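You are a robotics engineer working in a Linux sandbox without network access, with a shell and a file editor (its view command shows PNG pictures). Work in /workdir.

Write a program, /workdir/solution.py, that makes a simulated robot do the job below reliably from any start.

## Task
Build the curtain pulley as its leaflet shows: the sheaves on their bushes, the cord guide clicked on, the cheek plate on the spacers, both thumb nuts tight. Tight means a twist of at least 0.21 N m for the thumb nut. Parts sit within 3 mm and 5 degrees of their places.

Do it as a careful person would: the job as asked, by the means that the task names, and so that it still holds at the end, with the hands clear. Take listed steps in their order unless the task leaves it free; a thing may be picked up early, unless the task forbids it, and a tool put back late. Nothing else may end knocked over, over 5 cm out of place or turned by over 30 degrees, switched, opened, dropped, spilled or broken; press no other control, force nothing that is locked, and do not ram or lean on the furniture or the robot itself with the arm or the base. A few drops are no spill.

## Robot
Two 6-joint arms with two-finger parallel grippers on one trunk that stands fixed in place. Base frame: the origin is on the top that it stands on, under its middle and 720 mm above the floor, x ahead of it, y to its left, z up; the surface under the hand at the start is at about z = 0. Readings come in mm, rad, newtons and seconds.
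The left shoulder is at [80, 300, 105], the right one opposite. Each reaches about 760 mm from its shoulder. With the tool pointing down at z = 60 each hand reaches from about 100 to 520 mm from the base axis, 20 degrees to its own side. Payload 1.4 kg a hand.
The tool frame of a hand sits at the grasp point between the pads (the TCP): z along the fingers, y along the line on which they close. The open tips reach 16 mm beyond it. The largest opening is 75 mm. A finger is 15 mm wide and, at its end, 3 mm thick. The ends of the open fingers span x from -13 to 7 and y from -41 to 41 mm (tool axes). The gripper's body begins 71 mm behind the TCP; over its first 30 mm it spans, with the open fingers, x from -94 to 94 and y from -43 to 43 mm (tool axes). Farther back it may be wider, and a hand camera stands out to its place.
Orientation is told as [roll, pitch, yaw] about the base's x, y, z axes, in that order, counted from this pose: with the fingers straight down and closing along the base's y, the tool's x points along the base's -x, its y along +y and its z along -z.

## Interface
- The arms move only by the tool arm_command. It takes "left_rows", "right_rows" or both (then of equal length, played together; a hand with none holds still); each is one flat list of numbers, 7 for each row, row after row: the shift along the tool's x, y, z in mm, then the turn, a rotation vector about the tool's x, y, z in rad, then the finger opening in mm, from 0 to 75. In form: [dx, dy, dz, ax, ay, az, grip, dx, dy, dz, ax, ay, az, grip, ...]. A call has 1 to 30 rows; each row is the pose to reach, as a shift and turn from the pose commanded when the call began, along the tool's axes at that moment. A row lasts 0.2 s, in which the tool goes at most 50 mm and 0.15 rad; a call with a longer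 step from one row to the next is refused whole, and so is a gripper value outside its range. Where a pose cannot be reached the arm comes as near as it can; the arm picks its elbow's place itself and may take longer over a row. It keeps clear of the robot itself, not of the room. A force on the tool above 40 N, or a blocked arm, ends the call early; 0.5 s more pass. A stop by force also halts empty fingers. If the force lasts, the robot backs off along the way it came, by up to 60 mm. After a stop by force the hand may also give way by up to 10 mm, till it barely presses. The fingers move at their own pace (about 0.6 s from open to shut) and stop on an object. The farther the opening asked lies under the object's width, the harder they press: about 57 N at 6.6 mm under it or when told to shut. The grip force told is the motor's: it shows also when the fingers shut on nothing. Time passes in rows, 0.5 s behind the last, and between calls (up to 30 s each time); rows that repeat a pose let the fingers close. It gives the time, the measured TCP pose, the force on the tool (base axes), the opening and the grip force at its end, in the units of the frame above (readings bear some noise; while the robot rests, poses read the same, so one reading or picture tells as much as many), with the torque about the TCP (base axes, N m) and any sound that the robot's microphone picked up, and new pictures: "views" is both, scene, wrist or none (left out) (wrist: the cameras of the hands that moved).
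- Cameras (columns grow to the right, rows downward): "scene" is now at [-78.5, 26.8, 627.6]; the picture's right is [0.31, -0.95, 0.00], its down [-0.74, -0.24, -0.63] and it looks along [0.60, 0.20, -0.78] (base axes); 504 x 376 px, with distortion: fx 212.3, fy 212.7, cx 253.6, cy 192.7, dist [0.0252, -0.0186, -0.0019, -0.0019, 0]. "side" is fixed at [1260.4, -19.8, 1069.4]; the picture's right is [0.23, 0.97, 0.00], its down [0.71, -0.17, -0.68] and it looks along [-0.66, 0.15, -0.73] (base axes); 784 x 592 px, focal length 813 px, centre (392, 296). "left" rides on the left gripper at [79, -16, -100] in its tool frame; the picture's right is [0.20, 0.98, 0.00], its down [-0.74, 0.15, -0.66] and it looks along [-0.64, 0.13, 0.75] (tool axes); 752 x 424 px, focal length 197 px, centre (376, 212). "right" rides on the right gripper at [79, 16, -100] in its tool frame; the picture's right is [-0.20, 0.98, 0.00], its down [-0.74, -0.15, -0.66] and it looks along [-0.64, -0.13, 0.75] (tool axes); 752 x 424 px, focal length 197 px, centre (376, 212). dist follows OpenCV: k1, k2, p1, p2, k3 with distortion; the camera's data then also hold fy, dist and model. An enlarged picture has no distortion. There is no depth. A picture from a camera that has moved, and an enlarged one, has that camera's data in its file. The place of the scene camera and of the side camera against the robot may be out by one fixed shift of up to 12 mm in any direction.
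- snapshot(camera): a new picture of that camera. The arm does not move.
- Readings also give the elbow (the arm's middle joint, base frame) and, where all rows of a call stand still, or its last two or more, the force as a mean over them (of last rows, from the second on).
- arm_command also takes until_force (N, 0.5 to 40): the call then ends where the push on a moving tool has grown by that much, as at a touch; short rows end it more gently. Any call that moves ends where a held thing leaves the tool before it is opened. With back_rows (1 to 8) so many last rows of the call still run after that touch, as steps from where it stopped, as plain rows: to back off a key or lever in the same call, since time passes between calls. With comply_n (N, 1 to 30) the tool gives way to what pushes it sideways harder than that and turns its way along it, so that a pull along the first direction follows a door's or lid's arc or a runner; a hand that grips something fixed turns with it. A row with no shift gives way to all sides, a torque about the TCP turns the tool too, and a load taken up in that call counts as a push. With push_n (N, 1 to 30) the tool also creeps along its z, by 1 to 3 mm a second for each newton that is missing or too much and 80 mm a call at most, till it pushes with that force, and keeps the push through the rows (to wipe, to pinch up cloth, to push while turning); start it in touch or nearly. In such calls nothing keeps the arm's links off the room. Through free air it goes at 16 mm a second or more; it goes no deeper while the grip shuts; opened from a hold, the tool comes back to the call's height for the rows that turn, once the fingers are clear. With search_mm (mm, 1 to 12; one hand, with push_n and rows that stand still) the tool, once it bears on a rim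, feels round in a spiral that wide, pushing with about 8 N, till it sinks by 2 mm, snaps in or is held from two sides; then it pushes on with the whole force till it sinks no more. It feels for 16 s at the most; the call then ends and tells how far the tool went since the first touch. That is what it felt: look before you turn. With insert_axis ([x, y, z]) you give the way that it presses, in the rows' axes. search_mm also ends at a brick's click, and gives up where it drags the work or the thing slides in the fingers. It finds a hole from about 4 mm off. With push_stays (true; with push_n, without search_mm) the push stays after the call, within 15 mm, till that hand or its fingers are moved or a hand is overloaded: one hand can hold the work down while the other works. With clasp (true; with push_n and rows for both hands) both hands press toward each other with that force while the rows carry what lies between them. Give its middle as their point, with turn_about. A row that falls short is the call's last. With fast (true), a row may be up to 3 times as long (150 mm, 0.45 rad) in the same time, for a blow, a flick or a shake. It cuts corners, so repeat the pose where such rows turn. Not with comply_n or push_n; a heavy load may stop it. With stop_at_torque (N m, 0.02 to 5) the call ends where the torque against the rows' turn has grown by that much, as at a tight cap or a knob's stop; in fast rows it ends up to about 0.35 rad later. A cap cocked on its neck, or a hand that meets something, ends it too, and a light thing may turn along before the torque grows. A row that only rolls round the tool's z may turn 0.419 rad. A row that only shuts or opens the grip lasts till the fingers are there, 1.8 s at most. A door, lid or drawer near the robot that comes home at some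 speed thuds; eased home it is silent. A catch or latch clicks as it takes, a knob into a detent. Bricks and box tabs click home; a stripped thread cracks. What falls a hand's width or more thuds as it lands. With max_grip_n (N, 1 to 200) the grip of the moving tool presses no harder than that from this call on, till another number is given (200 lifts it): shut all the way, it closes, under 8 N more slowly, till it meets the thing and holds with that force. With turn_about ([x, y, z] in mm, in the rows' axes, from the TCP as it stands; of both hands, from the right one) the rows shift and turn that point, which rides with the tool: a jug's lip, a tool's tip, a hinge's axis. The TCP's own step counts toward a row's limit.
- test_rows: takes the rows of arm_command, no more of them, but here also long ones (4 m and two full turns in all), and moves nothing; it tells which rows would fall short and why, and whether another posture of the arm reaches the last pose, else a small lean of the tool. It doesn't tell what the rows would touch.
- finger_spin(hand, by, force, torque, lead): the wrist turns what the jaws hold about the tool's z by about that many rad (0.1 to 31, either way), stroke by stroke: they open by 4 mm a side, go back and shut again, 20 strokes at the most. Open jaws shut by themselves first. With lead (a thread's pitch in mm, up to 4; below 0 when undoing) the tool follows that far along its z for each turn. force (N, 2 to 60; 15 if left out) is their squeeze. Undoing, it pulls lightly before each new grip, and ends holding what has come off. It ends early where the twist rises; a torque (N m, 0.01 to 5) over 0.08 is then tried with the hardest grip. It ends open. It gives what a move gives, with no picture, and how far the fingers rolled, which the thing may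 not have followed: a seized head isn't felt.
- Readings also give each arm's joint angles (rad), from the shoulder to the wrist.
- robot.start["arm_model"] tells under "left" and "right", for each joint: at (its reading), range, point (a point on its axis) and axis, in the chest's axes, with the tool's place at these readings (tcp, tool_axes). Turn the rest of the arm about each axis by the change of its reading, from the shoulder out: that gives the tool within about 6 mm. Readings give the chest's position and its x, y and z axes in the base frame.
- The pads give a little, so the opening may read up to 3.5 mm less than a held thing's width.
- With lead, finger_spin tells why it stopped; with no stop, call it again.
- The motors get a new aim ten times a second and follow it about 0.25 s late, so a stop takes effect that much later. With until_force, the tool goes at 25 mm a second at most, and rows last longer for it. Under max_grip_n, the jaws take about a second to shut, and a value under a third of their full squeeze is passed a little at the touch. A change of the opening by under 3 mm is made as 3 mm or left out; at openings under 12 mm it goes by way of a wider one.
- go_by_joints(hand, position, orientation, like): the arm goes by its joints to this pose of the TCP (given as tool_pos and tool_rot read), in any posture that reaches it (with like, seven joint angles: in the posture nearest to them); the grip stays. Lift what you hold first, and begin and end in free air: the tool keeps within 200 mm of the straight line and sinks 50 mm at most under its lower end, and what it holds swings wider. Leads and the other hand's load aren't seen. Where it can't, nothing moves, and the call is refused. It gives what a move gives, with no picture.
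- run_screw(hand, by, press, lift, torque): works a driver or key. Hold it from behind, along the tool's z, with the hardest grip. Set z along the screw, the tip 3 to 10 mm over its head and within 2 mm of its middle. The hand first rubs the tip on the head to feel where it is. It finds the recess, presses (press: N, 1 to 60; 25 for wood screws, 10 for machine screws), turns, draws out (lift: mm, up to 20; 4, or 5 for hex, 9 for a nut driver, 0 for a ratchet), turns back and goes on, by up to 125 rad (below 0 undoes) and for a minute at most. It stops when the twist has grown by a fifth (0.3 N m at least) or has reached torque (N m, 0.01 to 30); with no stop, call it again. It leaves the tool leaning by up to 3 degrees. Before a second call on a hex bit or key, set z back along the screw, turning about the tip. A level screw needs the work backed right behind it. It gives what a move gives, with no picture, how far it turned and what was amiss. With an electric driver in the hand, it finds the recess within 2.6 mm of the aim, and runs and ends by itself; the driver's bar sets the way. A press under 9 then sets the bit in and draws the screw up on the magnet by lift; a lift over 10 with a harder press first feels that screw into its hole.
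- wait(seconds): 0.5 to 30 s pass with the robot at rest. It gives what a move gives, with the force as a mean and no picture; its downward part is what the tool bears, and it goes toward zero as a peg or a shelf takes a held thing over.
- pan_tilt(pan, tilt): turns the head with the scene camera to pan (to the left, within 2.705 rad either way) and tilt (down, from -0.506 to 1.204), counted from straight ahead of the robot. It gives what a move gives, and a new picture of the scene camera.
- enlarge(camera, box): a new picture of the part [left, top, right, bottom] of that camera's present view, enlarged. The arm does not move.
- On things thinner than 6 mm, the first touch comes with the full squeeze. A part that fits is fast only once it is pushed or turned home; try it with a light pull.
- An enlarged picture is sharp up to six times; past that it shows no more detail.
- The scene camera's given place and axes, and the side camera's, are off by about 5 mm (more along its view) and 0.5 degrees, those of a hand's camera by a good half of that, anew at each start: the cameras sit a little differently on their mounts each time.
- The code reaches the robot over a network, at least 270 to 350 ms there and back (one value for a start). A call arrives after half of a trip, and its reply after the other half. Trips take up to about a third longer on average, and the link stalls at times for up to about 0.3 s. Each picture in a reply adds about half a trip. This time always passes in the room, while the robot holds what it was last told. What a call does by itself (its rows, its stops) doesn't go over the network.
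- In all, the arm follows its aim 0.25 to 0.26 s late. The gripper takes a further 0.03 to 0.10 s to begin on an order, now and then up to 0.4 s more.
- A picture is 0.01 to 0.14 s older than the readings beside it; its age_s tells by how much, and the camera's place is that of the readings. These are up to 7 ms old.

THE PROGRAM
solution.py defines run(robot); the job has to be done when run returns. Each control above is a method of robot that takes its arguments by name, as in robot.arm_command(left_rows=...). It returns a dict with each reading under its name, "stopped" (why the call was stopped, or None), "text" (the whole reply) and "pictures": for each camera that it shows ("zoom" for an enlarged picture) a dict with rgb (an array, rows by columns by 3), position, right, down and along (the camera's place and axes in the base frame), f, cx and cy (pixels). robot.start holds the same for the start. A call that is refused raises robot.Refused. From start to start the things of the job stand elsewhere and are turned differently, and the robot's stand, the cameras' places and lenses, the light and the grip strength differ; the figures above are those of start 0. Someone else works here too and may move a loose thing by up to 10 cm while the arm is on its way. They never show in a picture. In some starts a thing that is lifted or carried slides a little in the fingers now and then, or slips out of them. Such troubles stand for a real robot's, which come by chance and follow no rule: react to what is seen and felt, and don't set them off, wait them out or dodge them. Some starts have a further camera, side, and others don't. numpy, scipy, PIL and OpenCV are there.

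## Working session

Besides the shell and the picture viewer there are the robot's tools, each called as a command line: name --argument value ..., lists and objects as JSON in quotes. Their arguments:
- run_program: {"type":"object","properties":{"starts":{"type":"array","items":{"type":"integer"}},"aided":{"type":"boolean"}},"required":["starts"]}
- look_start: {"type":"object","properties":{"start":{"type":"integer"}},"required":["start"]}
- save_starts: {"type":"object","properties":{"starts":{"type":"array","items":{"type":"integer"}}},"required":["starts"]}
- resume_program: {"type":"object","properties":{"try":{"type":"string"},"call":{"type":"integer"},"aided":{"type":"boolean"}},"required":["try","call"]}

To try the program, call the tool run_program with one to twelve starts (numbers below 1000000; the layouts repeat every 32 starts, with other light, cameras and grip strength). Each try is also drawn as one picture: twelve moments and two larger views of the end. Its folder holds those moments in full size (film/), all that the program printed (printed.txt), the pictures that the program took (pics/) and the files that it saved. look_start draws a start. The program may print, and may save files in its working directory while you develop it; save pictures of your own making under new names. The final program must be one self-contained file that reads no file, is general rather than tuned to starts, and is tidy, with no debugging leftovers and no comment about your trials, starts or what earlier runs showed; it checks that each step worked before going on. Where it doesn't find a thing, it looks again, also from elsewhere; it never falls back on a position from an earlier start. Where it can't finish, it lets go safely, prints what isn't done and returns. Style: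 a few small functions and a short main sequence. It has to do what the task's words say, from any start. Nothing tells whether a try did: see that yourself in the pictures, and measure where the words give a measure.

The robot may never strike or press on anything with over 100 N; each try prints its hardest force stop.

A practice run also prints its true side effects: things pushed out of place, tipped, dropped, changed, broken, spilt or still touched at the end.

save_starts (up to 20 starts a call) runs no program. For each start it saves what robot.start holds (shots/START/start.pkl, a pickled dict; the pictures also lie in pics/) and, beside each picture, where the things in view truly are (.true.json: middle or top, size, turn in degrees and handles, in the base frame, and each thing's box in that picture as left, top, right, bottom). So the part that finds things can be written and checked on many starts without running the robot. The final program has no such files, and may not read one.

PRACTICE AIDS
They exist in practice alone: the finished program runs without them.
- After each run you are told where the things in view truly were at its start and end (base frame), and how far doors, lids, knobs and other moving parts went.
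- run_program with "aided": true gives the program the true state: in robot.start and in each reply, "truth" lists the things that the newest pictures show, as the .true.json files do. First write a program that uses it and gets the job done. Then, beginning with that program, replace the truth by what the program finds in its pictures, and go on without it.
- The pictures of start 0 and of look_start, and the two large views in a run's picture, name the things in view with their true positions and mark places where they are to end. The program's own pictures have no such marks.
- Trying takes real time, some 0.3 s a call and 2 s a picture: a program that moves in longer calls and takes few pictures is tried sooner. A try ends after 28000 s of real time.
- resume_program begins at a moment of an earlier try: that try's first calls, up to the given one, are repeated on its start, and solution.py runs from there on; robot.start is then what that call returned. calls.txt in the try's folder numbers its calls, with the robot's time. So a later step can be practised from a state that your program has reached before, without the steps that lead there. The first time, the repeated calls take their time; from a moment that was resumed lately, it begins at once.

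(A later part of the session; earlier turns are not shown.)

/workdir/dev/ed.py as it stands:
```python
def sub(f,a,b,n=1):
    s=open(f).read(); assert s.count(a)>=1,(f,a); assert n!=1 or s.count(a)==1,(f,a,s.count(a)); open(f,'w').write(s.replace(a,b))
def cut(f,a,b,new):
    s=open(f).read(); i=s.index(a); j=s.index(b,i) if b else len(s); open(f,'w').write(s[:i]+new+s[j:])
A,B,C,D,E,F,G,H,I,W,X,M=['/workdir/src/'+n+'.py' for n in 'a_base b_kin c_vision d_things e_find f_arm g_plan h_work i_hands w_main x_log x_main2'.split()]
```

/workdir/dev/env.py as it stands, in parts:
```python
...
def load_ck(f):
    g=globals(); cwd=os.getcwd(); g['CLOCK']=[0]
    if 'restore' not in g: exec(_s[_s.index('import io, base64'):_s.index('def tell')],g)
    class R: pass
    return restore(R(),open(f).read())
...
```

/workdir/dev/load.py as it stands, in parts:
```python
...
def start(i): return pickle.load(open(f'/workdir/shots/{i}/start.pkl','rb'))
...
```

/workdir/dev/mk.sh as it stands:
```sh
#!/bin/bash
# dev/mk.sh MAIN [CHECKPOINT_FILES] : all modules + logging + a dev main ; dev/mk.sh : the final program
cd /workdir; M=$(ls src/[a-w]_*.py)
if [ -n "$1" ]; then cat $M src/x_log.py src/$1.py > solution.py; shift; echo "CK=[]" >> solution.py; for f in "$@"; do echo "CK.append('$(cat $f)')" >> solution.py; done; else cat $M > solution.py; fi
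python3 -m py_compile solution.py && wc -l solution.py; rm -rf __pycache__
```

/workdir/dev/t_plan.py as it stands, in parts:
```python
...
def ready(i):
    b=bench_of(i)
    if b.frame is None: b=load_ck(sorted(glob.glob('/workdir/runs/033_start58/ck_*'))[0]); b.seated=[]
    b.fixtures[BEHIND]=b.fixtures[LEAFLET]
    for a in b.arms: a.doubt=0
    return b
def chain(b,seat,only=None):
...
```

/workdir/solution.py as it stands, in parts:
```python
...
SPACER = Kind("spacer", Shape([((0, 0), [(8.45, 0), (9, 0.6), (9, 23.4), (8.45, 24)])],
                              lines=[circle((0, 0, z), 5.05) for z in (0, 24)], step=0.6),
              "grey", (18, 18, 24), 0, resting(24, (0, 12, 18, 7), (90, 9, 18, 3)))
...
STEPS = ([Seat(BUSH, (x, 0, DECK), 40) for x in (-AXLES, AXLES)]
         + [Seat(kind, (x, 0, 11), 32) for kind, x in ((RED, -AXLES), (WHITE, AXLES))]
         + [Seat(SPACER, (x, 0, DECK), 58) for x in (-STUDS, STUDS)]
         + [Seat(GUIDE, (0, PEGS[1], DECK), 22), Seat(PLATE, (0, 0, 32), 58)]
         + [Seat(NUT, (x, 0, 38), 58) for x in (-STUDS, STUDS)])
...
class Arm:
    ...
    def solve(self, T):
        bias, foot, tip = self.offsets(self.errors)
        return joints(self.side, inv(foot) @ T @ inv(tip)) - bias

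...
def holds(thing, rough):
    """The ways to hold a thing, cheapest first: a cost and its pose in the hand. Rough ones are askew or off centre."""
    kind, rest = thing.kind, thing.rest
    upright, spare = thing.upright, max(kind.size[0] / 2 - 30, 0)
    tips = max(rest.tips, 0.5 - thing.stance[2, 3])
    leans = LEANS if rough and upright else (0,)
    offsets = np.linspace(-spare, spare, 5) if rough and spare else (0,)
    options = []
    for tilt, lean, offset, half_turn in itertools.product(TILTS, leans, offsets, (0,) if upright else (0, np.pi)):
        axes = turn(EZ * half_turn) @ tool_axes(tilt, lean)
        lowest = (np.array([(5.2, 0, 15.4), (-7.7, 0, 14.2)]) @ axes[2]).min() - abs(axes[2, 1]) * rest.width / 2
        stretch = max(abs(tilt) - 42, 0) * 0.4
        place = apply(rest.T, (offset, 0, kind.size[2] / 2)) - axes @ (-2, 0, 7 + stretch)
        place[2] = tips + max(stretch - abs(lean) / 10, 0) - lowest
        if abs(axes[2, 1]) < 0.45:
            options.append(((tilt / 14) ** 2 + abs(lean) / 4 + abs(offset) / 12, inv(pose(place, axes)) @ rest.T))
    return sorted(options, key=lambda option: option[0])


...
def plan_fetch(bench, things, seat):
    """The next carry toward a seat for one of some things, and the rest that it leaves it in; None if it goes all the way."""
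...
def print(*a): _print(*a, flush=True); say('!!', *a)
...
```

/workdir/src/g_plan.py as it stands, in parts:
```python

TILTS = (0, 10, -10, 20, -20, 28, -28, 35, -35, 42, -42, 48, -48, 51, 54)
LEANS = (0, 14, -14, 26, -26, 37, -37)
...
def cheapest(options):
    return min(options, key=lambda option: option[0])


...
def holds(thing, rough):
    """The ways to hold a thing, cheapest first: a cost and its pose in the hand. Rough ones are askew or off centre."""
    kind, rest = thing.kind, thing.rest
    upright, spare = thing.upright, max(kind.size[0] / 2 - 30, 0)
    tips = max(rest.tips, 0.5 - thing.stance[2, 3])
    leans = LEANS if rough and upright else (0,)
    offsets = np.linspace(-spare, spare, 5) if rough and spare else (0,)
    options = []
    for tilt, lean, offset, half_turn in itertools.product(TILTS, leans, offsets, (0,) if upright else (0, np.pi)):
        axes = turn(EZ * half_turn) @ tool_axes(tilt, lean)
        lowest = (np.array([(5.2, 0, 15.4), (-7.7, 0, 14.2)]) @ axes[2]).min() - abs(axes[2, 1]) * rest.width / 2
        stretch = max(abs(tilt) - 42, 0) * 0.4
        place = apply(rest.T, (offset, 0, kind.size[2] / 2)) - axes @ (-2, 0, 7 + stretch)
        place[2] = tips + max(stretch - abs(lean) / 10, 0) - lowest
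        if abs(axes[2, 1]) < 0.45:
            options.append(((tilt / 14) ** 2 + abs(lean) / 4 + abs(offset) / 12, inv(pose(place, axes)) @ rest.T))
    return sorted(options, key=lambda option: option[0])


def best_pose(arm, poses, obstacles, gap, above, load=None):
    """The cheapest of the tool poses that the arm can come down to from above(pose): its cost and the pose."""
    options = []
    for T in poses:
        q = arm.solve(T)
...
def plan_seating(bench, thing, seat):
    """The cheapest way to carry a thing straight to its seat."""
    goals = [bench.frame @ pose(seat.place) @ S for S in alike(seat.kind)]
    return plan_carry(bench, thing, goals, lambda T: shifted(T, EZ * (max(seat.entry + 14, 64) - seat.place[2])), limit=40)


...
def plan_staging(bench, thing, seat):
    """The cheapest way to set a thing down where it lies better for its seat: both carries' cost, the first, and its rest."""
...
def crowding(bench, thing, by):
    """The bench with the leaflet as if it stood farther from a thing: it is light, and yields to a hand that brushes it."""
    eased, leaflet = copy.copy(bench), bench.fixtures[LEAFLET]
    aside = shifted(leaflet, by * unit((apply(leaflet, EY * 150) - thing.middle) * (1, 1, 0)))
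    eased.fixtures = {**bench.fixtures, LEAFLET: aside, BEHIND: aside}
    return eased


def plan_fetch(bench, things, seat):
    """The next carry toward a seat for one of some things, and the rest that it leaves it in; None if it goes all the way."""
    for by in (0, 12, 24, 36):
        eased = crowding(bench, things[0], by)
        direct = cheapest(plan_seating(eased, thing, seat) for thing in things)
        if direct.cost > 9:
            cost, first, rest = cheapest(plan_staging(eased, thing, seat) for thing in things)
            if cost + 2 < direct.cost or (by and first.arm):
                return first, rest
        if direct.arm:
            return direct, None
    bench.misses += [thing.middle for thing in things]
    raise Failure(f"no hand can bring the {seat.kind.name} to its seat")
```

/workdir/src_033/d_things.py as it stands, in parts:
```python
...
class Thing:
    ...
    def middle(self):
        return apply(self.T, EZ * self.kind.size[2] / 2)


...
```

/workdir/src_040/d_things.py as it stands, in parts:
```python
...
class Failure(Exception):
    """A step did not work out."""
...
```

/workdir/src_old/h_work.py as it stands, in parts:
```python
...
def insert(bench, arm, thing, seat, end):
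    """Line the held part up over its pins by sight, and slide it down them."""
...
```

```bash
cd /workdir && python3 - <<'E'
import sys; sys.path.insert(0,'dev')
from ed import *
sub(G,'''        stretch = max(abs(tilt) - 42, 0) * 0.4
''','''        stretch = max(abs(tilt) - 42, 0) * 0.4 - abs(lean) / 7
''')
sub(G,'max(stretch - abs(lean) / 10, 0)','max(stretch, 0)')
E
dev/mk.sh x_main2 runs/035_start41/ck_344* runs/035_start35/ck_353* && echo "LIMIT=6" >> solution.py; cd dev; cat > t_tmp.py <<'E'
from t_plan import *
for f in ('035_start41/ck_344*','035_start35/ck_353*',9,3):
    b=load_ck(glob.glob('/workdir/runs/'+f)[0]) if type(f)==str else ready(f)
    if type(f)!=str:
        for s in STEPS[:5]:
            b.seated.append(s); b.loose.remove(min([t for t in b.loose if t.kind is s.kind],key=lambda t:t.middle[0]))
    try: c,r=plan_fetch(b,[t for t in b.loose if t.kind is SPACER],STEPS[5]); print(c.arm.solve(c.start).round(2),(c.start[:3,3]-c.thing.middle).round(1))
    except Failure: pass
    t0=time.time(); print(chain(b,STEPS[5]),time.time()-t0)
E
python3 t_tmp.py
```

```text
1725 solution.py
[-0.18  1.36  0.38  0.44  0.02 -0.38] [-5.5  0.5 10.2]
<l39L-22by10/t60>r2 8.904000043869019
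[0.16 1.29 0.41 0.56 0.53 0.59] [-7.9  4.6 12.1]
<r39L8>r2 4.204858779907227
[-0.1   1.28  0.53  0.33  0.4  -0.21] [-5.1  2.2 10.2]
<l36L-22by7/t60>l1 6.440192937850952
[0.09 1.23 0.52 0.49 0.23 0.37] [-7.8  1.9 11.4]
<r21L9by9/t52>r2 6.216039657592773
```

resume_program --try "035_start41" --call 344

```text
start 41: the program ran to its end; ended at 1232 s after 281 calls; force stops 0; side effects: none; picture: runs/050_start41/film.png
truly, at the start (base frame, mm): bronze bush middle [293.0, -10.0, 12.0], turned -24.0 degrees; red sheave wheel middle [95.0, 62.0, 9.0], turned 63.0 degrees; spacer sleeve middle [438.0, 406.0, 12.0], turned -173.0 degrees; bronze bush middle [203.0, 278.0, 12.0], turned 45.0 degrees; white sheave wheel middle [306.0, 368.0, 9.0], turned -144.0 degrees; spacer sleeve middle [744.0, 159.0, 12.0], turned -18.0 degrees; cheek plate middle [612.0, 303.0, 19.0], turned -113.0 degrees; thumb nut middle [470.0, 81.0, 9.0], turned -149.0 degrees; thumb nut middle [111.0, 180.0, 9.0], turned 122.0 degrees; cord guide middle [246.0, 195.0, 9.0], turned -147.0 degrees; pulley frame middle [374.0, 149.0, 29.0], turned -135.0 degrees; batten rest middle [612.0, 303.0, 8.0], turned -113.0 degrees; curtain pulley leaflet middle [597.0, -42.0, 133.0], turned -134.0 degrees; pinspot leaflet middle [832.0, -309.0, 133.0], turned 45.0 degrees
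truly, at the end (base frame, mm): bronze bush middle [403.0, 177.0, 20.0], turned 7.0 degrees; red sheave wheel middle [403.0, 177.0, 21.0], turned 122.0 degrees; spacer sleeve middle [440.0, 214.0, 20.0], turned -164.0 degrees; bronze bush middle [346.0, 120.0, 20.0], turned 91.0 degrees; white sheave wheel middle [346.0, 119.0, 20.0], turned -177.0 degrees; spacer sleeve middle [747.0, 155.0, 12.0], turned -23.0 degrees; cheek plate middle [606.0, 340.0, 19.0], turned -98.0 degrees; thumb nut middle [470.0, 81.0, 9.0], turned -149.0 degrees; thumb nut middle [111.0, 180.0, 9.0], turned 122.0 degrees; cord guide middle [246.0, 195.0, 9.0], turned -147.0 degrees
Trouble: the spacer is not in the hand.
Trouble: the spacer is not in the hand.
Trouble: no hand can bring the spacer to its seat.
Trouble: no hand can bring the spacer to its seat.
Trouble: no spacer is to be found.
Trouble: no hand can bring the spacer to its seat.
Trouble: no hand can bring the spacer to its seat.
Stopped: the spacer could not be fitted. Not done: spacer, cord guide, cheek plate, thumb nut, thumb nut.
```

```bash
cd /workdir && grep -v found $(ls -d runs/* | tail -1)/trace.txt | head -24 | cut -c1-170
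```

```text
   0.0 restored [0.9, 39.6]
   0.0 CHECKPOINT 344 spacer
   0.0 plan l 39 t60
   0.0 pick  
 688.5    fit spacer [1] 0.90 [ 0.02 -0.    0.    0.01 -0.05 -0.  ]
 690.6    move [728.1 160.7  59.1] off [1.3 4.9 1.7] [0.4 0.1 0.3] F [-5.5  1.4  0.9] gap 36.5
 694.0    move [739.1 157.9  46.1] off [1.3 1.5 2.9] [ 0.1 -0.6  0.2] F [5.2 1.5 2.8] gap 36.5
 695.1    move [750.8 155.   32.1] off [ -6.   -1.2 -17.2] [ 0.4  2.5 -0.2] F [6.2 0.3 0. ] gap 36.5
 699.9    move [757.6 153.3  24.1] off [ -6.2   2.6 -20.1] [0.6 3.1 0. ] F [ 4.  -0.9 -1.1] gap 36.5
 701.5    grip 0.0 39.8
 701.5 !! Trouble: the spacer is not in the hand.
 705.2    STOPPED stopped in row 3 (left hand): the arm was blocked (hand on something o
 705.2    move [727.4 160.9  63.4] off [ 7.  -1.7 25.8] [-0.8 -4.7  0.1] F [-8.9  1.2  1.1] gap 9.8
 715.4 survey 
 734.7   survey ->  cpu 15
 734.7 explore  
 734.7 plan l 44 t60
 734.7 pick  
 768.4    fit spacer [3] 0.90 [ 0.05 -0.06 -0.02 -0.02 -0.04  0.  ]
 770.7    move [728.1 149.2  58.7] off [-0.5  0.  -6. ] [ 0.   1.2 -0.1] F [-4.9  1.  -0.8] gap 36.0
 773.0    move [739.4 149.3  45.7] off [1.7 0.9 2.5] [ 0.1 -0.8  0. ] F [ 0.8 -0.3  1.1] gap 36.0
 774.1    move [751.5 149.5  31.7] off [-0.4  3.2 -4.4] [0.3 0.5 0.5] F [-5.6  1.9 -0.3] gap 36.0
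 775.2    move [758.5 149.7  23.7] off [ 0.3 -0.   0.4] [-0.1  0.1  0. ] F [-2.2  0.7  0. ] gap 36.0
 777.3    STOPPED stopped in row 2 (left hand): the arm was blocked; the commanded pose 
```

```bash
cd /workdir && python3 - <<'E'
import sys; sys.path.insert(0,'dev')
from ed import *
sub(G,'* 0.4 - abs(lean) / 7','* 0.4 - max(abs(lean) - 26, 0) / 2')
sub(G,'48, -48, 51, 54)','48, -48, 53, 56)')
E
nproc; cd dev; time (seq 0 31 | xargs -P 4 -n 8 python3 t_plan.py | sort -n | cut -c1-150)
```

```text
2
0 l1 l2 l10 l5 l2 l3 <r1>l1 l13 l4 [l25/0] l3 [l25/0] t18
1 r1 r1 r4 l5 l2 l3 <r1>r1 l1 l4 [l25/0] r4 [r25/0] t7
2 l1 l1 l4 l4 l1 l2 <l3>l1 l5 l4 [l25/0] l4 [r25/0] t9
3 r3 l7 r5 l5 r5 <r32L8>r2 <r1>r3 <r19L11>r2 r7 [r13/35] r4 [r25/0] t17
4 r1 r1 r4 r4 l2 l3 <r3>r1 l2 l4 [l25/0] r4 [r25/0] t8
5 r1 r3 r4 r5 l2 l3 <r3>r1 l3 l4 [l25/0] r3 [r25/0] t8
6 l1 l1 l4 l4 l1 l2 <l1>l1 l5 l3 [l25/0] l3 [l25/0] t9
7 r1 r1 r4 l5 l2 l3 <r2>r1 l2 l4 [l25/0] r3 [r25/0] t9
8 r1 l3 l4 l6 l2 r7 <r1>r1 l2 l4 [l25/0] r3 [r25/0] t7
9 l1 l1 l6 l4 l2 <l56L-14by6/t60>l1 <l1>l1 <l7L-14>l1 l4 [l25/0] l4 [l25/0] t23
10 l1 r2 r5 r4 l1 l2 <l3>l0 l1 l3 [l25/0] r4 [r25/0] t8
11 r1 r1 r4 r4 l2 l2 <r6>r0 l1 l3 [l25/0] r3 [r25/0] t10
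12 l1 l7 l7 l4 l2 l2 <r1>l1 l7 l4 [l25/0] l3 [l25/0] t9
13 l1 l4 l5 l4 l1 l1 <l5>l1 l2 l3 [l25/0] l3 [l25/0] t11
14 r1 r1 r4 l7 l2 r3 <r3>r1 l5 l4 [r25/0] r4 [r25/0] t8
15 l1 l1 <r2>l4 l4 l1 l1 <l4>l1 l1 l3 [l25/0] l4 [l25/0] t11
16 l1 r1 l4 l4 l1 l2 <l23>l1 l4 l4 [l25/0] r4 [r25/0] t13
17 l1 l1 l4 l4 l1 l1 <l2>l1 l3 l3 [l25/0] l4 [l25/0] t9
18 r1 r1 r4 l5 l2 r3 <r1>r1 l1 r4 [r25/0] r7 [r25/0] t8
19 r1 r1 r4 l5 l2 r2 <r1>r1 l1 l4 [l25/0] r5 [r25/0] t7
20 l1 r1 r4 l5 l2 l3 <r1>r1 l1 l4 [l25/0] r3 [r25/0] t8
21 l1 l1 l4 l4 l1 l1 <r3>l1 l2 l3 [l25/0] <r5>r3 [r25/0] t26
22 l1 l1 l5 l4 l2 l13 <l1>l1 l7 l4 [l25/0] l4 [l25/0] t12
23 r1 r1 r4 r4 r2 r2 <r1>r1 l5 l4 [r25/0] r3 [r25/0] t5
24 r1 r1 r4 r4 l2 l3 <r3>r0 l2 l4 [l25/0] r3 [r25/0] t8
25 r1 r1 r4 r4 r2 r4 <r1>r1 r4 l4 [r25/0] r3 [r25/0] t7
26 l1 none l5 l4 l1 l2 <l2>l1 l5 l4 [l25/0] l5 [l25/0] t9
27 l1 r1 r4 l5 l2 r5 <r1>r0 l1 l4 [l25/0] r3 [r25/0] t7
28 l1 l4 l7 l4 l2 l3 <l1>l1 l5 l4 [l25/0] l4 [l25/0] t9
29 l1 r3 l4 l4 l2 l2 <r5>l1 l3 l3 [l25/0] l3 [r25/0] t12
30 l1 r3 r4 l5 l2 l3 <r4>r1 l1 l4 [l25/0] r3 [r25/0] t8
31 l1 r3 <r4>l4 l4 l1 l1 <r1>l1 l3 l4 [l25/0] l14 [r25/0] t28
real	1m30.067s
user	2m58.131s
sys	0m0.417s
```

```bash
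cd /workdir && python3 - <<'E'
import sys; sys.path.insert(0,'dev')
from ed import *
cut(G,'    for by in (0, 12',None,'''    options = []
    for by in (0, 12, 24, 36):
        eased = crowding(bench, things[0], by)
        carry, rest = cheapest(plan_seating(eased, thing, seat) for thing in things), None
        if carry.cost > 9:
            cost, first, landing = cheapest(plan_staging(eased, thing, seat) for thing in things)
            carry, rest = (first, landing) if cost + 2 < carry.cost or by else (carry, None)
        options.append((carry.cost + by / 3, carry, rest))
        if carry.cost < 38:
            break
    cost, carry, rest = cheapest(options)
    if carry.arm is None:
        bench.misses += [thing.middle for thing in things]
        raise Failure(f"no hand can bring the {seat.kind.name} to its seat")
    return carry, rest
''')
E
cd dev; python3 t_plan.py 3 9 16; cd ..; cp -r src src_051; dev/mk.sh x_main2
```

```text
3 r3 l7 r5 l5 r5 <r32L8>r2 <r1>r3 <r19L11>r2 r7 [r13/35] r4 [r25/0] t8
9 l1 l1 l6 l4 l2 <l22L-27by6/t54>l1 <l1>l1 <l7L-14>l1 l4 [l25/0] l4 [l25/0] t14
16 l1 r1 l4 l4 l1 l2 <l23>l1 l4 l4 [l25/0] r4 [r25/0] t7
1727 solution.py
```

run_program --starts '[42,43,44,46,49,50,51,52,53,55,56,32]'

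```text
start 42: the program ran to its end; ended at 1393 s after 853 calls; force stops 0; side effects: none; picture: runs/051_start42/film.png
truly, at the start (base frame, mm): bronze bush middle [546.0, -213.0, 12.0], turned -76.0 degrees; red sheave wheel middle [309.0, -154.0, 9.0], turned 159.0 degrees; spacer sleeve middle [197.0, 150.0, 12.0], turned -99.0 degrees; bronze bush middle [240.0, -111.0, 12.0], turned -2.0 degrees; white sheave wheel middle [185.0, 16.0, 9.0], turned 67.0 degrees; spacer sleeve middle [379.0, 273.0, 12.0], turned 64.0 degrees; cheek plate middle [474.0, 331.0, 19.0], turned -89.0 degrees; thumb nut middle [279.0, 315.0, 9.0], turned -103.0 degrees; thumb nut middle [242.0, -237.0, 9.0], turned 47.0 degrees; cord guide middle [476.0, -21.0, 9.0], turned -74.0 degrees; batten rest middle [474.0, 331.0, 8.0], turned -89.0 degrees; pulley frame middle [359.0, 70.0, 29.0], turned -90.0 degrees; curtain pulley leaflet middle [634.0, 73.0, 133.0], turned -94.0 degrees
truly, at the end (base frame, mm): bronze bush middle [360.0, 29.0, 20.0], turned -49.0 degrees; red sheave wheel middle [361.0, 111.0, 21.0], turned 170.0 degrees; spacer sleeve middle [360.0, 162.0, 20.0], turned -143.0 degrees; bronze bush middle [360.0, 111.0, 20.0], turned 42.0 degrees; white sheave wheel middle [360.0, 29.0, 20.0], turned 50.0 degrees; spacer sleeve middle [360.0, -22.0, 20.0], turned -10.0 degrees; cheek plate middle [360.0, 70.0, 35.0], turned 90.0 degrees; thumb nut middle [360.0, 162.0, 47.0], turned -154.0 degrees; thumb nut middle [360.0, -22.0, 47.0], turned 71.0 degrees; cord guide middle [307.0, 70.0, 19.0], turned 90.0 degrees
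The pulley is built.

start 43: the program ran to its end; ended at 1351 s after 812 calls; force stops 0; side effects: none; picture: runs/051_start43/film.png
truly, at the start (base frame, mm): bronze bush middle [240.0, -271.0, 12.0], turned -169.0 degrees; red sheave wheel middle [332.0, -373.0, 9.0], turned 25.0 degrees; spacer sleeve middle [313.0, 193.0, 12.0], turned -54.0 degrees; bronze bush middle [448.0, -267.0, 12.0], turned 30.0 degrees; white sheave wheel middle [173.0, -5.0, 9.0], turned -38.0 degrees; spacer sleeve middle [185.0, 405.0, 12.0], turned 146.0 degrees; cheek plate middle [330.0, 335.0, 19.0], turned -80.0 degrees; thumb nut middle [227.0, 236.0, 9.0], turned -135.0 degrees; thumb nut middle [326.0, -195.0, 9.0], turned -141.0 degrees; cord guide middle [73.0, -95.0, 9.0], turned 120.0 degrees; batten rest middle [330.0, 335.0, 8.0], turned -80.0 degrees; pulley frame middle [309.0, 20.0, 29.0], turned -90.0 degrees; curtain pulley leaflet middle [570.0, 12.0, 133.0], turned -86.0 degrees
truly, at the end (base frame, mm): bronze bush middle [310.0, -21.0, 20.0], turned -110.0 degrees; red sheave wheel middle [310.0, 62.0, 21.0], turned 101.0 degrees; spacer sleeve middle [310.0, -71.0, 20.0], turned -54.0 degrees; bronze bush middle [310.0, 61.0, 20.0], turned 91.0 degrees; white sheave wheel middle [310.0, -20.0, 20.0], turned -52.0 degrees; spacer sleeve middle [311.0, 112.0, 20.0], turned -19.0 degrees; cheek plate middle [311.0, 19.0, 35.0], turned -90.0 degrees; thumb nut middle [310.0, 112.0, 47.0], turned 178.0 degrees; thumb nut middle [310.0, -72.0, 47.0], turned -137.0 degrees; cord guide middle [257.0, 20.0, 19.0], turned 90.0 degrees
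The pulley is built.

start 44: the program ran to its end; ended at 1486 s after 914 calls; force stops 0; side effects: none; picture: runs/051_start44/film.png
truly, at the start (base frame, mm): bronze bush middle [117.0, 227.0, 12.0], turned 64.0 degrees; red sheave wheel middle [60.0, -96.0, 9.0], turned 86.0 degrees; spacer sleeve middle [409.0, 359.0, 12.0], turned 7.0 degrees; bronze bush middle [235.0, 27.0, 12.0], turned -103.0 degrees; white sheave wheel middle [494.0, 529.0, 9.0], turned -129.0 degrees; spacer sleeve middle [253.0, 205.0, 12.0], turned 50.0 degrees; cheek plate middle [650.0, 293.0, 19.0], turned -153.0 degrees; thumb nut middle [454.0, 336.0, 9.0], turned -46.0 degrees; thumb nut middle [319.0, 263.0, 9.0], turned 122.0 degrees; cord guide middle [277.0, -69.0, 9.0], turned -131.0 degrees; pulley frame middle [374.0, 149.0, 29.0], turned -135.0 degrees; batten rest middle [650.0, 293.0, 8.0], turned -153.0 degrees; curtain pulley leaflet middle [527.0, -90.0, 133.0], turned -131.0 degrees
truly, at the end (base frame, mm): bronze bush middle [345.0, 120.0, 20.0], turned 112.0 degrees; red sheave wheel middle [403.0, 178.0, 21.0], turned 117.0 degrees; spacer sleeve middle [440.0, 214.0, 20.0], turned 18.0 degrees; bronze bush middle [403.0, 178.0, 20.0], turned -57.0 degrees; white sheave wheel middle [346.0, 120.0, 20.0], turned -174.0 degrees; spacer sleeve middle [309.0, 83.0, 20.0], turned -29.0 degrees; cheek plate middle [375.0, 149.0, 35.0], turned -135.0 degrees; thumb nut middle [439.0, 214.0, 47.0], turned -96.0 degrees; thumb nut middle [309.0, 84.0, 47.0], turned 70.0 degrees; cord guide middle [337.0, 186.0, 19.0], turned -135.0 degrees
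The pulley is built.

start 46: the program ran to its end; ended at 1741 s after 1047 calls; force stops 0; side effects: none; picture: runs/051_start46/film.png
truly, at the start (base frame, mm): bronze bush middle [295.0, -419.0, 12.0], turned 65.0 degrees; red sheave wheel middle [290.0, 78.0, 9.0], turned 11.0 degrees; spacer sleeve middle [227.0, 177.0, 12.0], turned 100.0 degrees; bronze bush middle [462.0, -221.0, 12.0], turned -49.0 degrees; white sheave wheel middle [356.0, 280.0, 9.0], turned 143.0 degrees; spacer sleeve middle [298.0, 161.0, 12.0], turned -116.0 degrees; cheek plate middle [460.0, 130.0, 19.0], turned -90.0 degrees; thumb nut middle [366.0, 59.0, 9.0], turned 103.0 degrees; thumb nut middle [168.0, -213.0, 9.0], turned -32.0 degrees; cord guide middle [219.0, -330.0, 9.0], turned -170.0 degrees; pulley frame middle [359.0, -130.0, 29.0], turned -90.0 degrees; batten rest middle [460.0, 130.0, 8.0], turned -90.0 degrees; curtain pulley leaflet middle [626.0, -193.0, 133.0], turned -99.0 degrees
truly, at the end (base frame, mm): bronze bush middle [360.0, -89.0, 20.0], turned 125.0 degrees; red sheave wheel middle [361.0, -89.0, 21.0], turned -1.0 degrees; spacer sleeve middle [360.0, -222.0, 20.0], turned 92.0 degrees; bronze bush middle [360.0, -171.0, 20.0], turned -66.0 degrees; white sheave wheel middle [359.0, -171.0, 20.0], turned 17.0 degrees; spacer sleeve middle [360.0, -39.0, 20.0], turned -162.0 degrees; cheek plate middle [359.0, -131.0, 35.0], turned -90.0 degrees; thumb nut middle [360.0, -38.0, 47.0], turned 70.0 degrees; thumb nut middle [360.0, -222.0, 47.0], turned -29.0 degrees; cord guide middle [307.0, -130.0, 19.0], turned -90.0 degrees
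Trouble: the right arm was stopped: stopped in row 10 (right hand): the held thing left the tool; the commanded pose is now the measured one.
Trouble: the left arm was stopped: stopped in row 1 (left hand): the held thing left the tool; the commanded pose is now the measured one.
Trouble: the left arm was stopped: stopped in row 1 (left hand): the held thing left the tool; the commanded pose is now the measured one.
The pulley is built.

start 49: the program ran to its end; ended at 1285 s after 773 calls; force stops 0; side effects: none; picture: runs/051_start49/film.png
truly, at the start (base frame, mm): bronze bush middle [221.0, 358.0, 12.0], turned 75.0 degrees; red sheave wheel middle [187.0, 59.0, 9.0], turned -58.0 degrees; spacer sleeve middle [444.0, 375.0, 12.0], turned 61.0 degrees; bronze bush middle [353.0, -88.0, 12.0], turned -77.0 degrees; white sheave wheel middle [327.0, 374.0, 9.0], turned 151.0 degrees; spacer sleeve middle [332.0, 499.0, 12.0], turned 15.0 degrees; cheek plate middle [583.0, 276.0, 19.0], turned -147.0 degrees; thumb nut middle [493.0, 338.0, 9.0], turned -2.0 degrees; thumb nut middle [261.0, 26.0, 9.0], turned -165.0 degrees; cord guide middle [177.0, -121.0, 9.0], turned 20.0 degrees; pulley frame middle [339.0, 185.0, 29.0], turned -135.0 degrees; batten rest middle [583.0, 276.0, 8.0], turned -147.0 degrees; curtain pulley leaflet middle [602.0, 55.0, 133.0], turned -133.0 degrees; pinspot leaflet middle [796.0, -273.0, 133.0], turned 45.0 degrees
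truly, at the end (base frame, mm): bronze bush middle [368.0, 213.0, 20.0], turned 30.0 degrees; red sheave wheel middle [367.0, 213.0, 20.0], turned 16.0 degrees; spacer sleeve middle [274.0, 119.0, 20.0], turned -60.0 degrees; white sheave wheel middle [310.0, 156.0, 21.0], turned 121.0 degrees; spacer sleeve middle [405.0, 249.0, 20.0], turned 0.0 degrees; cheek plate middle [340.0, 184.0, 35.0], turned -135.0 degrees; thumb nut middle [274.0, 119.0, 47.0], turned -65.0 degrees; thumb nut middle [404.0, 249.0, 47.0], turned -134.0 degrees; cord guide middle [302.0, 222.0, 19.0], turned 45.0 degrees
The pulley is built.

start 50: the program ran to its end; ended at 1451 s after 813 calls; force stops 0; side effects: none; picture: runs/051_start50/film.png
truly, at the start (base frame, mm): bronze bush middle [440.0, -273.0, 12.0], turned 133.0 degrees; red sheave wheel middle [181.0, -176.0, 9.0], turned 53.0 degrees; spacer sleeve middle [351.0, 320.0, 12.0], turned -78.0 degrees; bronze bush middle [324.0, -290.0, 12.0], turned -38.0 degrees; white sheave wheel middle [296.0, 150.0, 9.0], turned -167.0 degrees; spacer sleeve middle [126.0, 166.0, 12.0], turned 45.0 degrees; cheek plate middle [393.0, 173.0, 19.0], turned -97.0 degrees; thumb nut middle [190.0, 246.0, 9.0], turned 27.0 degrees; thumb nut middle [244.0, -420.0, 9.0], turned 32.0 degrees; cord guide middle [186.0, -273.0, 9.0], turned 149.0 degrees; batten rest middle [393.0, 173.0, 8.0], turned -97.0 degrees; pulley frame middle [309.0, -80.0, 29.0], turned -90.0 degrees; curtain pulley leaflet middle [563.0, -5.0, 133.0], turned -87.0 degrees
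truly, at the end (base frame, mm): bronze bush middle [310.0, -121.0, 20.0], turned -169.0 degrees; red sheave wheel middle [309.0, -40.0, 20.0], turned 83.0 degrees; spacer sleeve middle [310.0, 12.0, 20.0], turned -151.0 degrees; bronze bush middle [309.0, -39.0, 20.0], turned -6.0 degrees; white sheave wheel middle [310.0, -122.0, 20.0], turned 161.0 degrees; spacer sleeve middle [309.0, -172.0, 20.0], turned 0.0 degrees; cheek plate middle [309.0, -81.0, 35.0], turned -90.0 degrees; thumb nut middle [310.0, -172.0, 47.0], turned -34.0 degrees; thumb nut middle [309.0, 12.0, 47.0], turned 106.0 degrees; cord guide middle [257.0, -80.0, 19.0], turned -90.0 degrees
The pulley is built.

start 51: the program ran to its end; ended at 1433 s after 804 calls; force stops 0; side effects: none; picture: runs/051_start51/film.png
truly, at the start (base frame, mm): bronze bush middle [185.0, -50.0, 12.0], turned -153.0 degrees; red sheave wheel middle [245.0, -199.0, 9.0], turned 21.0 degrees; spacer sleeve middle [460.0, -101.0, 12.0], turned 111.0 degrees; bronze bush middle [310.0, -293.0, 12.0], turned -58.0 degrees; white sheave wheel middle [298.0, 242.0, 9.0], turned 56.0 degrees; spacer sleeve middle [346.0, 371.0, 12.0], turned -30.0 degrees; cheek plate middle [499.0, 238.0, 19.0], turned -80.0 degrees; thumb nut middle [188.0, 63.0, 9.0], turned 74.0 degrees; thumb nut middle [558.0, -328.0, 9.0], turned 56.0 degrees; cord guide middle [419.0, -272.0, 9.0], turned 48.0 degrees; batten rest middle [499.0, 238.0, 8.0], turned -80.0 degrees; pulley frame middle [359.0, -30.0, 29.0], turned -90.0 degrees; curtain pulley leaflet middle [663.0, 8.0, 133.0], turned -90.0 degrees
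truly, at the end (base frame, mm): bronze bush middle [360.0, 11.0, 20.0], turned -125.0 degrees; red sheave wheel middle [359.0, 10.0, 21.0], turned 35.0 degrees; spacer sleeve middle [360.0, 62.0, 20.0], turned 149.0 degrees; bronze bush middle [360.0, -70.0, 20.0], turned -13.0 degrees; white sheave wheel middle [360.0, -71.0, 20.0], turned 27.0 degrees; spacer sleeve middle [360.0, -122.0, 20.0], turned -121.0 degrees; cheek plate middle [360.0, -30.0, 35.0], turned -90.0 degrees; thumb nut middle [360.0, 62.0, 47.0], turned 74.0 degrees; thumb nut middle [360.0, -122.0, 47.0], turned 70.0 degrees; cord guide middle [307.0, -30.0, 19.0], turned 90.0 degrees
The pulley is built.

start 52: the program ran to its end; ended at 1346 s after 833 calls; force stops 0; side effects: none; picture: runs/051_start52/film.png
truly, at the start (base frame, mm): bronze bush middle [175.0, -107.0, 12.0], turned 91.0 degrees; red sheave wheel middle [216.0, 39.0, 9.0], turned 129.0 degrees; spacer sleeve middle [286.0, 216.0, 12.0], turned 46.0 degrees; bronze bush middle [347.0, -204.0, 12.0], turned 88.0 degrees; white sheave wheel middle [490.0, 15.0, 9.0], turned 115.0 degrees; spacer sleeve middle [491.0, 224.0, 12.0], turned 141.0 degrees; cheek plate middle [373.0, 287.0, 19.0], turned -74.0 degrees; thumb nut middle [278.0, 142.0, 9.0], turned -122.0 degrees; thumb nut middle [363.0, -303.0, 9.0], turned 46.0 degrees; cord guide middle [446.0, -230.0, 9.0], turned 94.0 degrees; batten rest middle [373.0, 287.0, 8.0], turned -74.0 degrees; pulley frame middle [359.0, -30.0, 29.0], turned -90.0 degrees; curtain pulley leaflet middle [661.0, -11.0, 133.0], turned -87.0 degrees
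truly, at the end (base frame, mm): bronze bush middle [360.0, 11.0, 20.0], turned 79.0 degrees; red sheave wheel middle [360.0, 11.0, 21.0], turned 145.0 degrees; spacer sleeve middle [360.0, -122.0, 20.0], turned -10.0 degrees; bronze bush middle [360.0, -71.0, 20.0], turned 83.0 degrees; white sheave wheel middle [360.0, -71.0, 21.0], turned 84.0 degrees; spacer sleeve middle [360.0, 62.0, 20.0], turned 82.0 degrees; cheek plate middle [360.0, -29.0, 35.0], turned -90.0 degrees; thumb nut middle [360.0, 62.0, 47.0], turned -155.0 degrees; thumb nut middle [360.0, -122.0, 47.0], turned 61.0 degrees; cord guide middle [307.0, -30.0, 19.0], turned 90.0 degrees
The pulley is built.

start 53: the program ran to its end; ended at 1807 s after 1093 calls; force stops 0; side effects: none; picture: runs/051_start53/film.png
truly, at the start (base frame, mm): bronze bush middle [104.0, 124.0, 12.0], turned 166.0 degrees; red sheave wheel middle [151.0, -142.0, 9.0], turned -134.0 degrees; spacer sleeve middle [252.0, 406.0, 12.0], turned -37.0 degrees; bronze bush middle [246.0, 191.0, 12.0], turned 71.0 degrees; white sheave wheel middle [463.0, 64.0, 9.0], turned 119.0 degrees; spacer sleeve middle [287.0, 310.0, 12.0], turned 176.0 degrees; cheek plate middle [499.0, 242.0, 19.0], turned -120.0 degrees; thumb nut middle [364.0, 233.0, 9.0], turned -114.0 degrees; thumb nut middle [25.0, -89.0, 9.0], turned -159.0 degrees; cord guide middle [185.0, -264.0, 9.0], turned 75.0 degrees; batten rest middle [499.0, 242.0, 8.0], turned -120.0 degrees; pulley frame middle [303.0, 78.0, 29.0], turned -135.0 degrees; curtain pulley leaflet middle [526.0, -133.0, 133.0], turned -135.0 degrees; pinspot leaflet middle [761.0, -379.0, 133.0], turned 45.0 degrees
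truly, at the end (base frame, mm): bronze bush middle [334.0, 107.0, 20.0], turned 89.0 degrees; red sheave wheel middle [334.0, 107.0, 20.0], turned 168.0 degrees; spacer sleeve middle [369.0, 143.0, 20.0], turned -53.0 degrees; bronze bush middle [275.0, 49.0, 20.0], turned 59.0 degrees; white sheave wheel middle [276.0, 48.0, 20.0], turned 14.0 degrees; spacer sleeve middle [239.0, 13.0, 20.0], turned 66.0 degrees; cheek plate middle [304.0, 79.0, 35.0], turned -135.0 degrees; thumb nut middle [369.0, 143.0, 47.0], turned 137.0 degrees; thumb nut middle [25.0, -89.0, 9.0], turned -159.0 degrees; cord guide middle [267.0, 115.0, 19.0], turned 45.0 degrees
Trouble: the left arm was stopped: stopped in row 4 (left hand): the held thing left the tool; the commanded pose is now the measured one.
Trouble: the left arm was stopped: stopped in row 5 (left hand): the held thing left the tool; the commanded pose is now the measured one.
Trouble: the cord guide is not where it was.
Trouble: no free way for the arm.
Trouble: no free way for the arm.
Trouble: no free way for the arm.
Trouble: no free way for the arm.
Trouble: no free way for the arm.
Trouble: no free way for the arm.
Trouble: no free way for the arm.
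Stopped: the thumb nut could not be fitted. Not done: thumb nut.

start 55: the program ran to its end; ended at 1511 s after 905 calls; force stops 0; side effects: none; picture: runs/051_start55/film.png
truly, at the start (base frame, mm): bronze bush middle [251.0, -333.0, 12.0], turned 126.0 degrees; red sheave wheel middle [170.0, -220.0, 9.0], turned 139.0 degrees; spacer sleeve middle [336.0, 55.0, 12.0], turned 14.0 degrees; bronze bush middle [334.0, -338.0, 12.0], turned 170.0 degrees; white sheave wheel middle [105.0, 78.0, 9.0], turned -83.0 degrees; spacer sleeve middle [233.0, -32.0, 12.0], turned -55.0 degrees; cheek plate middle [400.0, 176.0, 19.0], turned -100.0 degrees; thumb nut middle [212.0, 113.0, 9.0], turned 53.0 degrees; thumb nut middle [256.0, -408.0, 9.0], turned 37.0 degrees; cord guide middle [431.0, -284.0, 9.0], turned -168.0 degrees; batten rest middle [400.0, 176.0, 8.0], turned -100.0 degrees; pulley frame middle [359.0, -130.0, 29.0], turned -90.0 degrees; curtain pulley leaflet middle [625.0, -125.0, 133.0], turned -96.0 degrees
truly, at the end (base frame, mm): bronze bush middle [359.0, -89.0, 20.0], turned 172.0 degrees; red sheave wheel middle [358.0, -90.0, 20.0], turned -146.0 degrees; spacer sleeve middle [360.0, -222.0, 20.0], turned 29.0 degrees; bronze bush middle [359.0, -171.0, 20.0], turned -146.0 degrees; white sheave wheel middle [359.0, -171.0, 20.0], turned -40.0 degrees; spacer sleeve middle [359.0, -38.0, 20.0], turned 5.0 degrees; cheek plate middle [359.0, -130.0, 35.0], turned -90.0 degrees; thumb nut middle [359.0, -38.0, 47.0], turned 40.0 degrees; thumb nut middle [359.0, -222.0, 47.0], turned 62.0 degrees; cord guide middle [306.0, -130.0, 19.0], turned -90.0 degrees
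The pulley is built.

start 56: the program ran to its end; ended at 1415 s after 825 calls; force stops 0; side effects: none; picture: runs/051_start56/film.png
truly, at the start (base frame, mm): bronze bush middle [381.0, -261.0, 12.0], turned 66.0 degrees; red sheave wheel middle [205.0, -277.0, 9.0], turned 21.0 degrees; spacer sleeve middle [309.0, 148.0, 12.0], turned 177.0 degrees; bronze bush middle [214.0, 50.0, 12.0], turned 82.0 degrees; white sheave wheel middle [219.0, -74.0, 9.0], turned 15.0 degrees; spacer sleeve middle [472.0, 32.0, 12.0], turned 18.0 degrees; cheek plate middle [458.0, 265.0, 19.0], turned -102.0 degrees; thumb nut middle [191.0, 265.0, 9.0], turned 113.0 degrees; thumb nut middle [326.0, -264.0, 9.0], turned -44.0 degrees; cord guide middle [549.0, -278.0, 9.0], turned 140.0 degrees; batten rest middle [458.0, 265.0, 8.0], turned -102.0 degrees; pulley frame middle [359.0, -30.0, 29.0], turned -90.0 degrees; curtain pulley leaflet middle [624.0, 34.0, 133.0], turned -87.0 degrees
truly, at the end (base frame, mm): bronze bush middle [360.0, -70.0, 20.0], turned 154.0 degrees; red sheave wheel middle [361.0, 12.0, 21.0], turned 92.0 degrees; spacer sleeve middle [359.0, 62.0, 20.0], turned 133.0 degrees; bronze bush middle [360.0, 12.0, 20.0], turned 91.0 degrees; white sheave wheel middle [360.0, -70.0, 21.0], turned -1.0 degrees; spacer sleeve middle [360.0, -121.0, 20.0], turned 60.0 degrees; cheek plate middle [359.0, -30.0, 35.0], turned 90.0 degrees; thumb nut middle [359.0, 62.0, 47.0], turned -64.0 degrees; thumb nut middle [360.0, -122.0, 47.0], turned -14.0 degrees; cord guide middle [306.0, -30.0, 19.0], turned -90.0 degrees
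The pulley is built.

start 32: the program ran to its end; ended at 1519 s after 923 calls; force stops 0; side effects: none; picture: runs/051_start32/film.png
truly, at the start (base frame, mm): bronze bush middle [317.0, -125.0, 12.0], turned -137.0 degrees; red sheave wheel middle [146.0, 244.0, 9.0], turned -88.0 degrees; spacer sleeve middle [230.0, 284.0, 12.0], turned -103.0 degrees; bronze bush middle [274.0, 15.0, 12.0], turned -52.0 degrees; white sheave wheel middle [560.0, 341.0, 9.0], turned 157.0 degrees; spacer sleeve middle [519.0, 101.0, 12.0], turned -141.0 degrees; cheek plate middle [664.0, 252.0, 19.0], turned -137.0 degrees; thumb nut middle [416.0, 346.0, 9.0], turned -106.0 degrees; thumb nut middle [193.0, 42.0, 9.0], turned 94.0 degrees; cord guide middle [149.0, -48.0, 9.0], turned -129.0 degrees; pulley frame middle [374.0, 149.0, 29.0], turned -135.0 degrees; batten rest middle [664.0, 252.0, 8.0], turned -137.0 degrees; curtain pulley leaflet middle [650.0, 9.0, 133.0], turned -139.0 degrees; pinspot leaflet middle [832.0, -309.0, 133.0], turned 45.0 degrees
truly, at the end (base frame, mm): bronze bush middle [345.0, 120.0, 20.0], turned -104.0 degrees; red sheave wheel middle [403.0, 177.0, 20.0], turned -25.0 degrees; spacer sleeve middle [440.0, 214.0, 20.0], turned -103.0 degrees; bronze bush middle [403.0, 178.0, 20.0], turned -5.0 degrees; white sheave wheel middle [345.0, 120.0, 20.0], turned 141.0 degrees; spacer sleeve middle [310.0, 84.0, 20.0], turned -80.0 degrees; cheek plate middle [375.0, 148.0, 35.0], turned -135.0 degrees; thumb nut middle [439.0, 214.0, 47.0], turned -141.0 degrees; thumb nut middle [309.0, 84.0, 47.0], turned 76.0 degrees; cord guide middle [337.0, 186.0, 19.0], turned 45.0 degrees
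Trouble: the red sheave is not in the hand.
Trouble: the thumb nut is not where it was.
The pulley is built.
```

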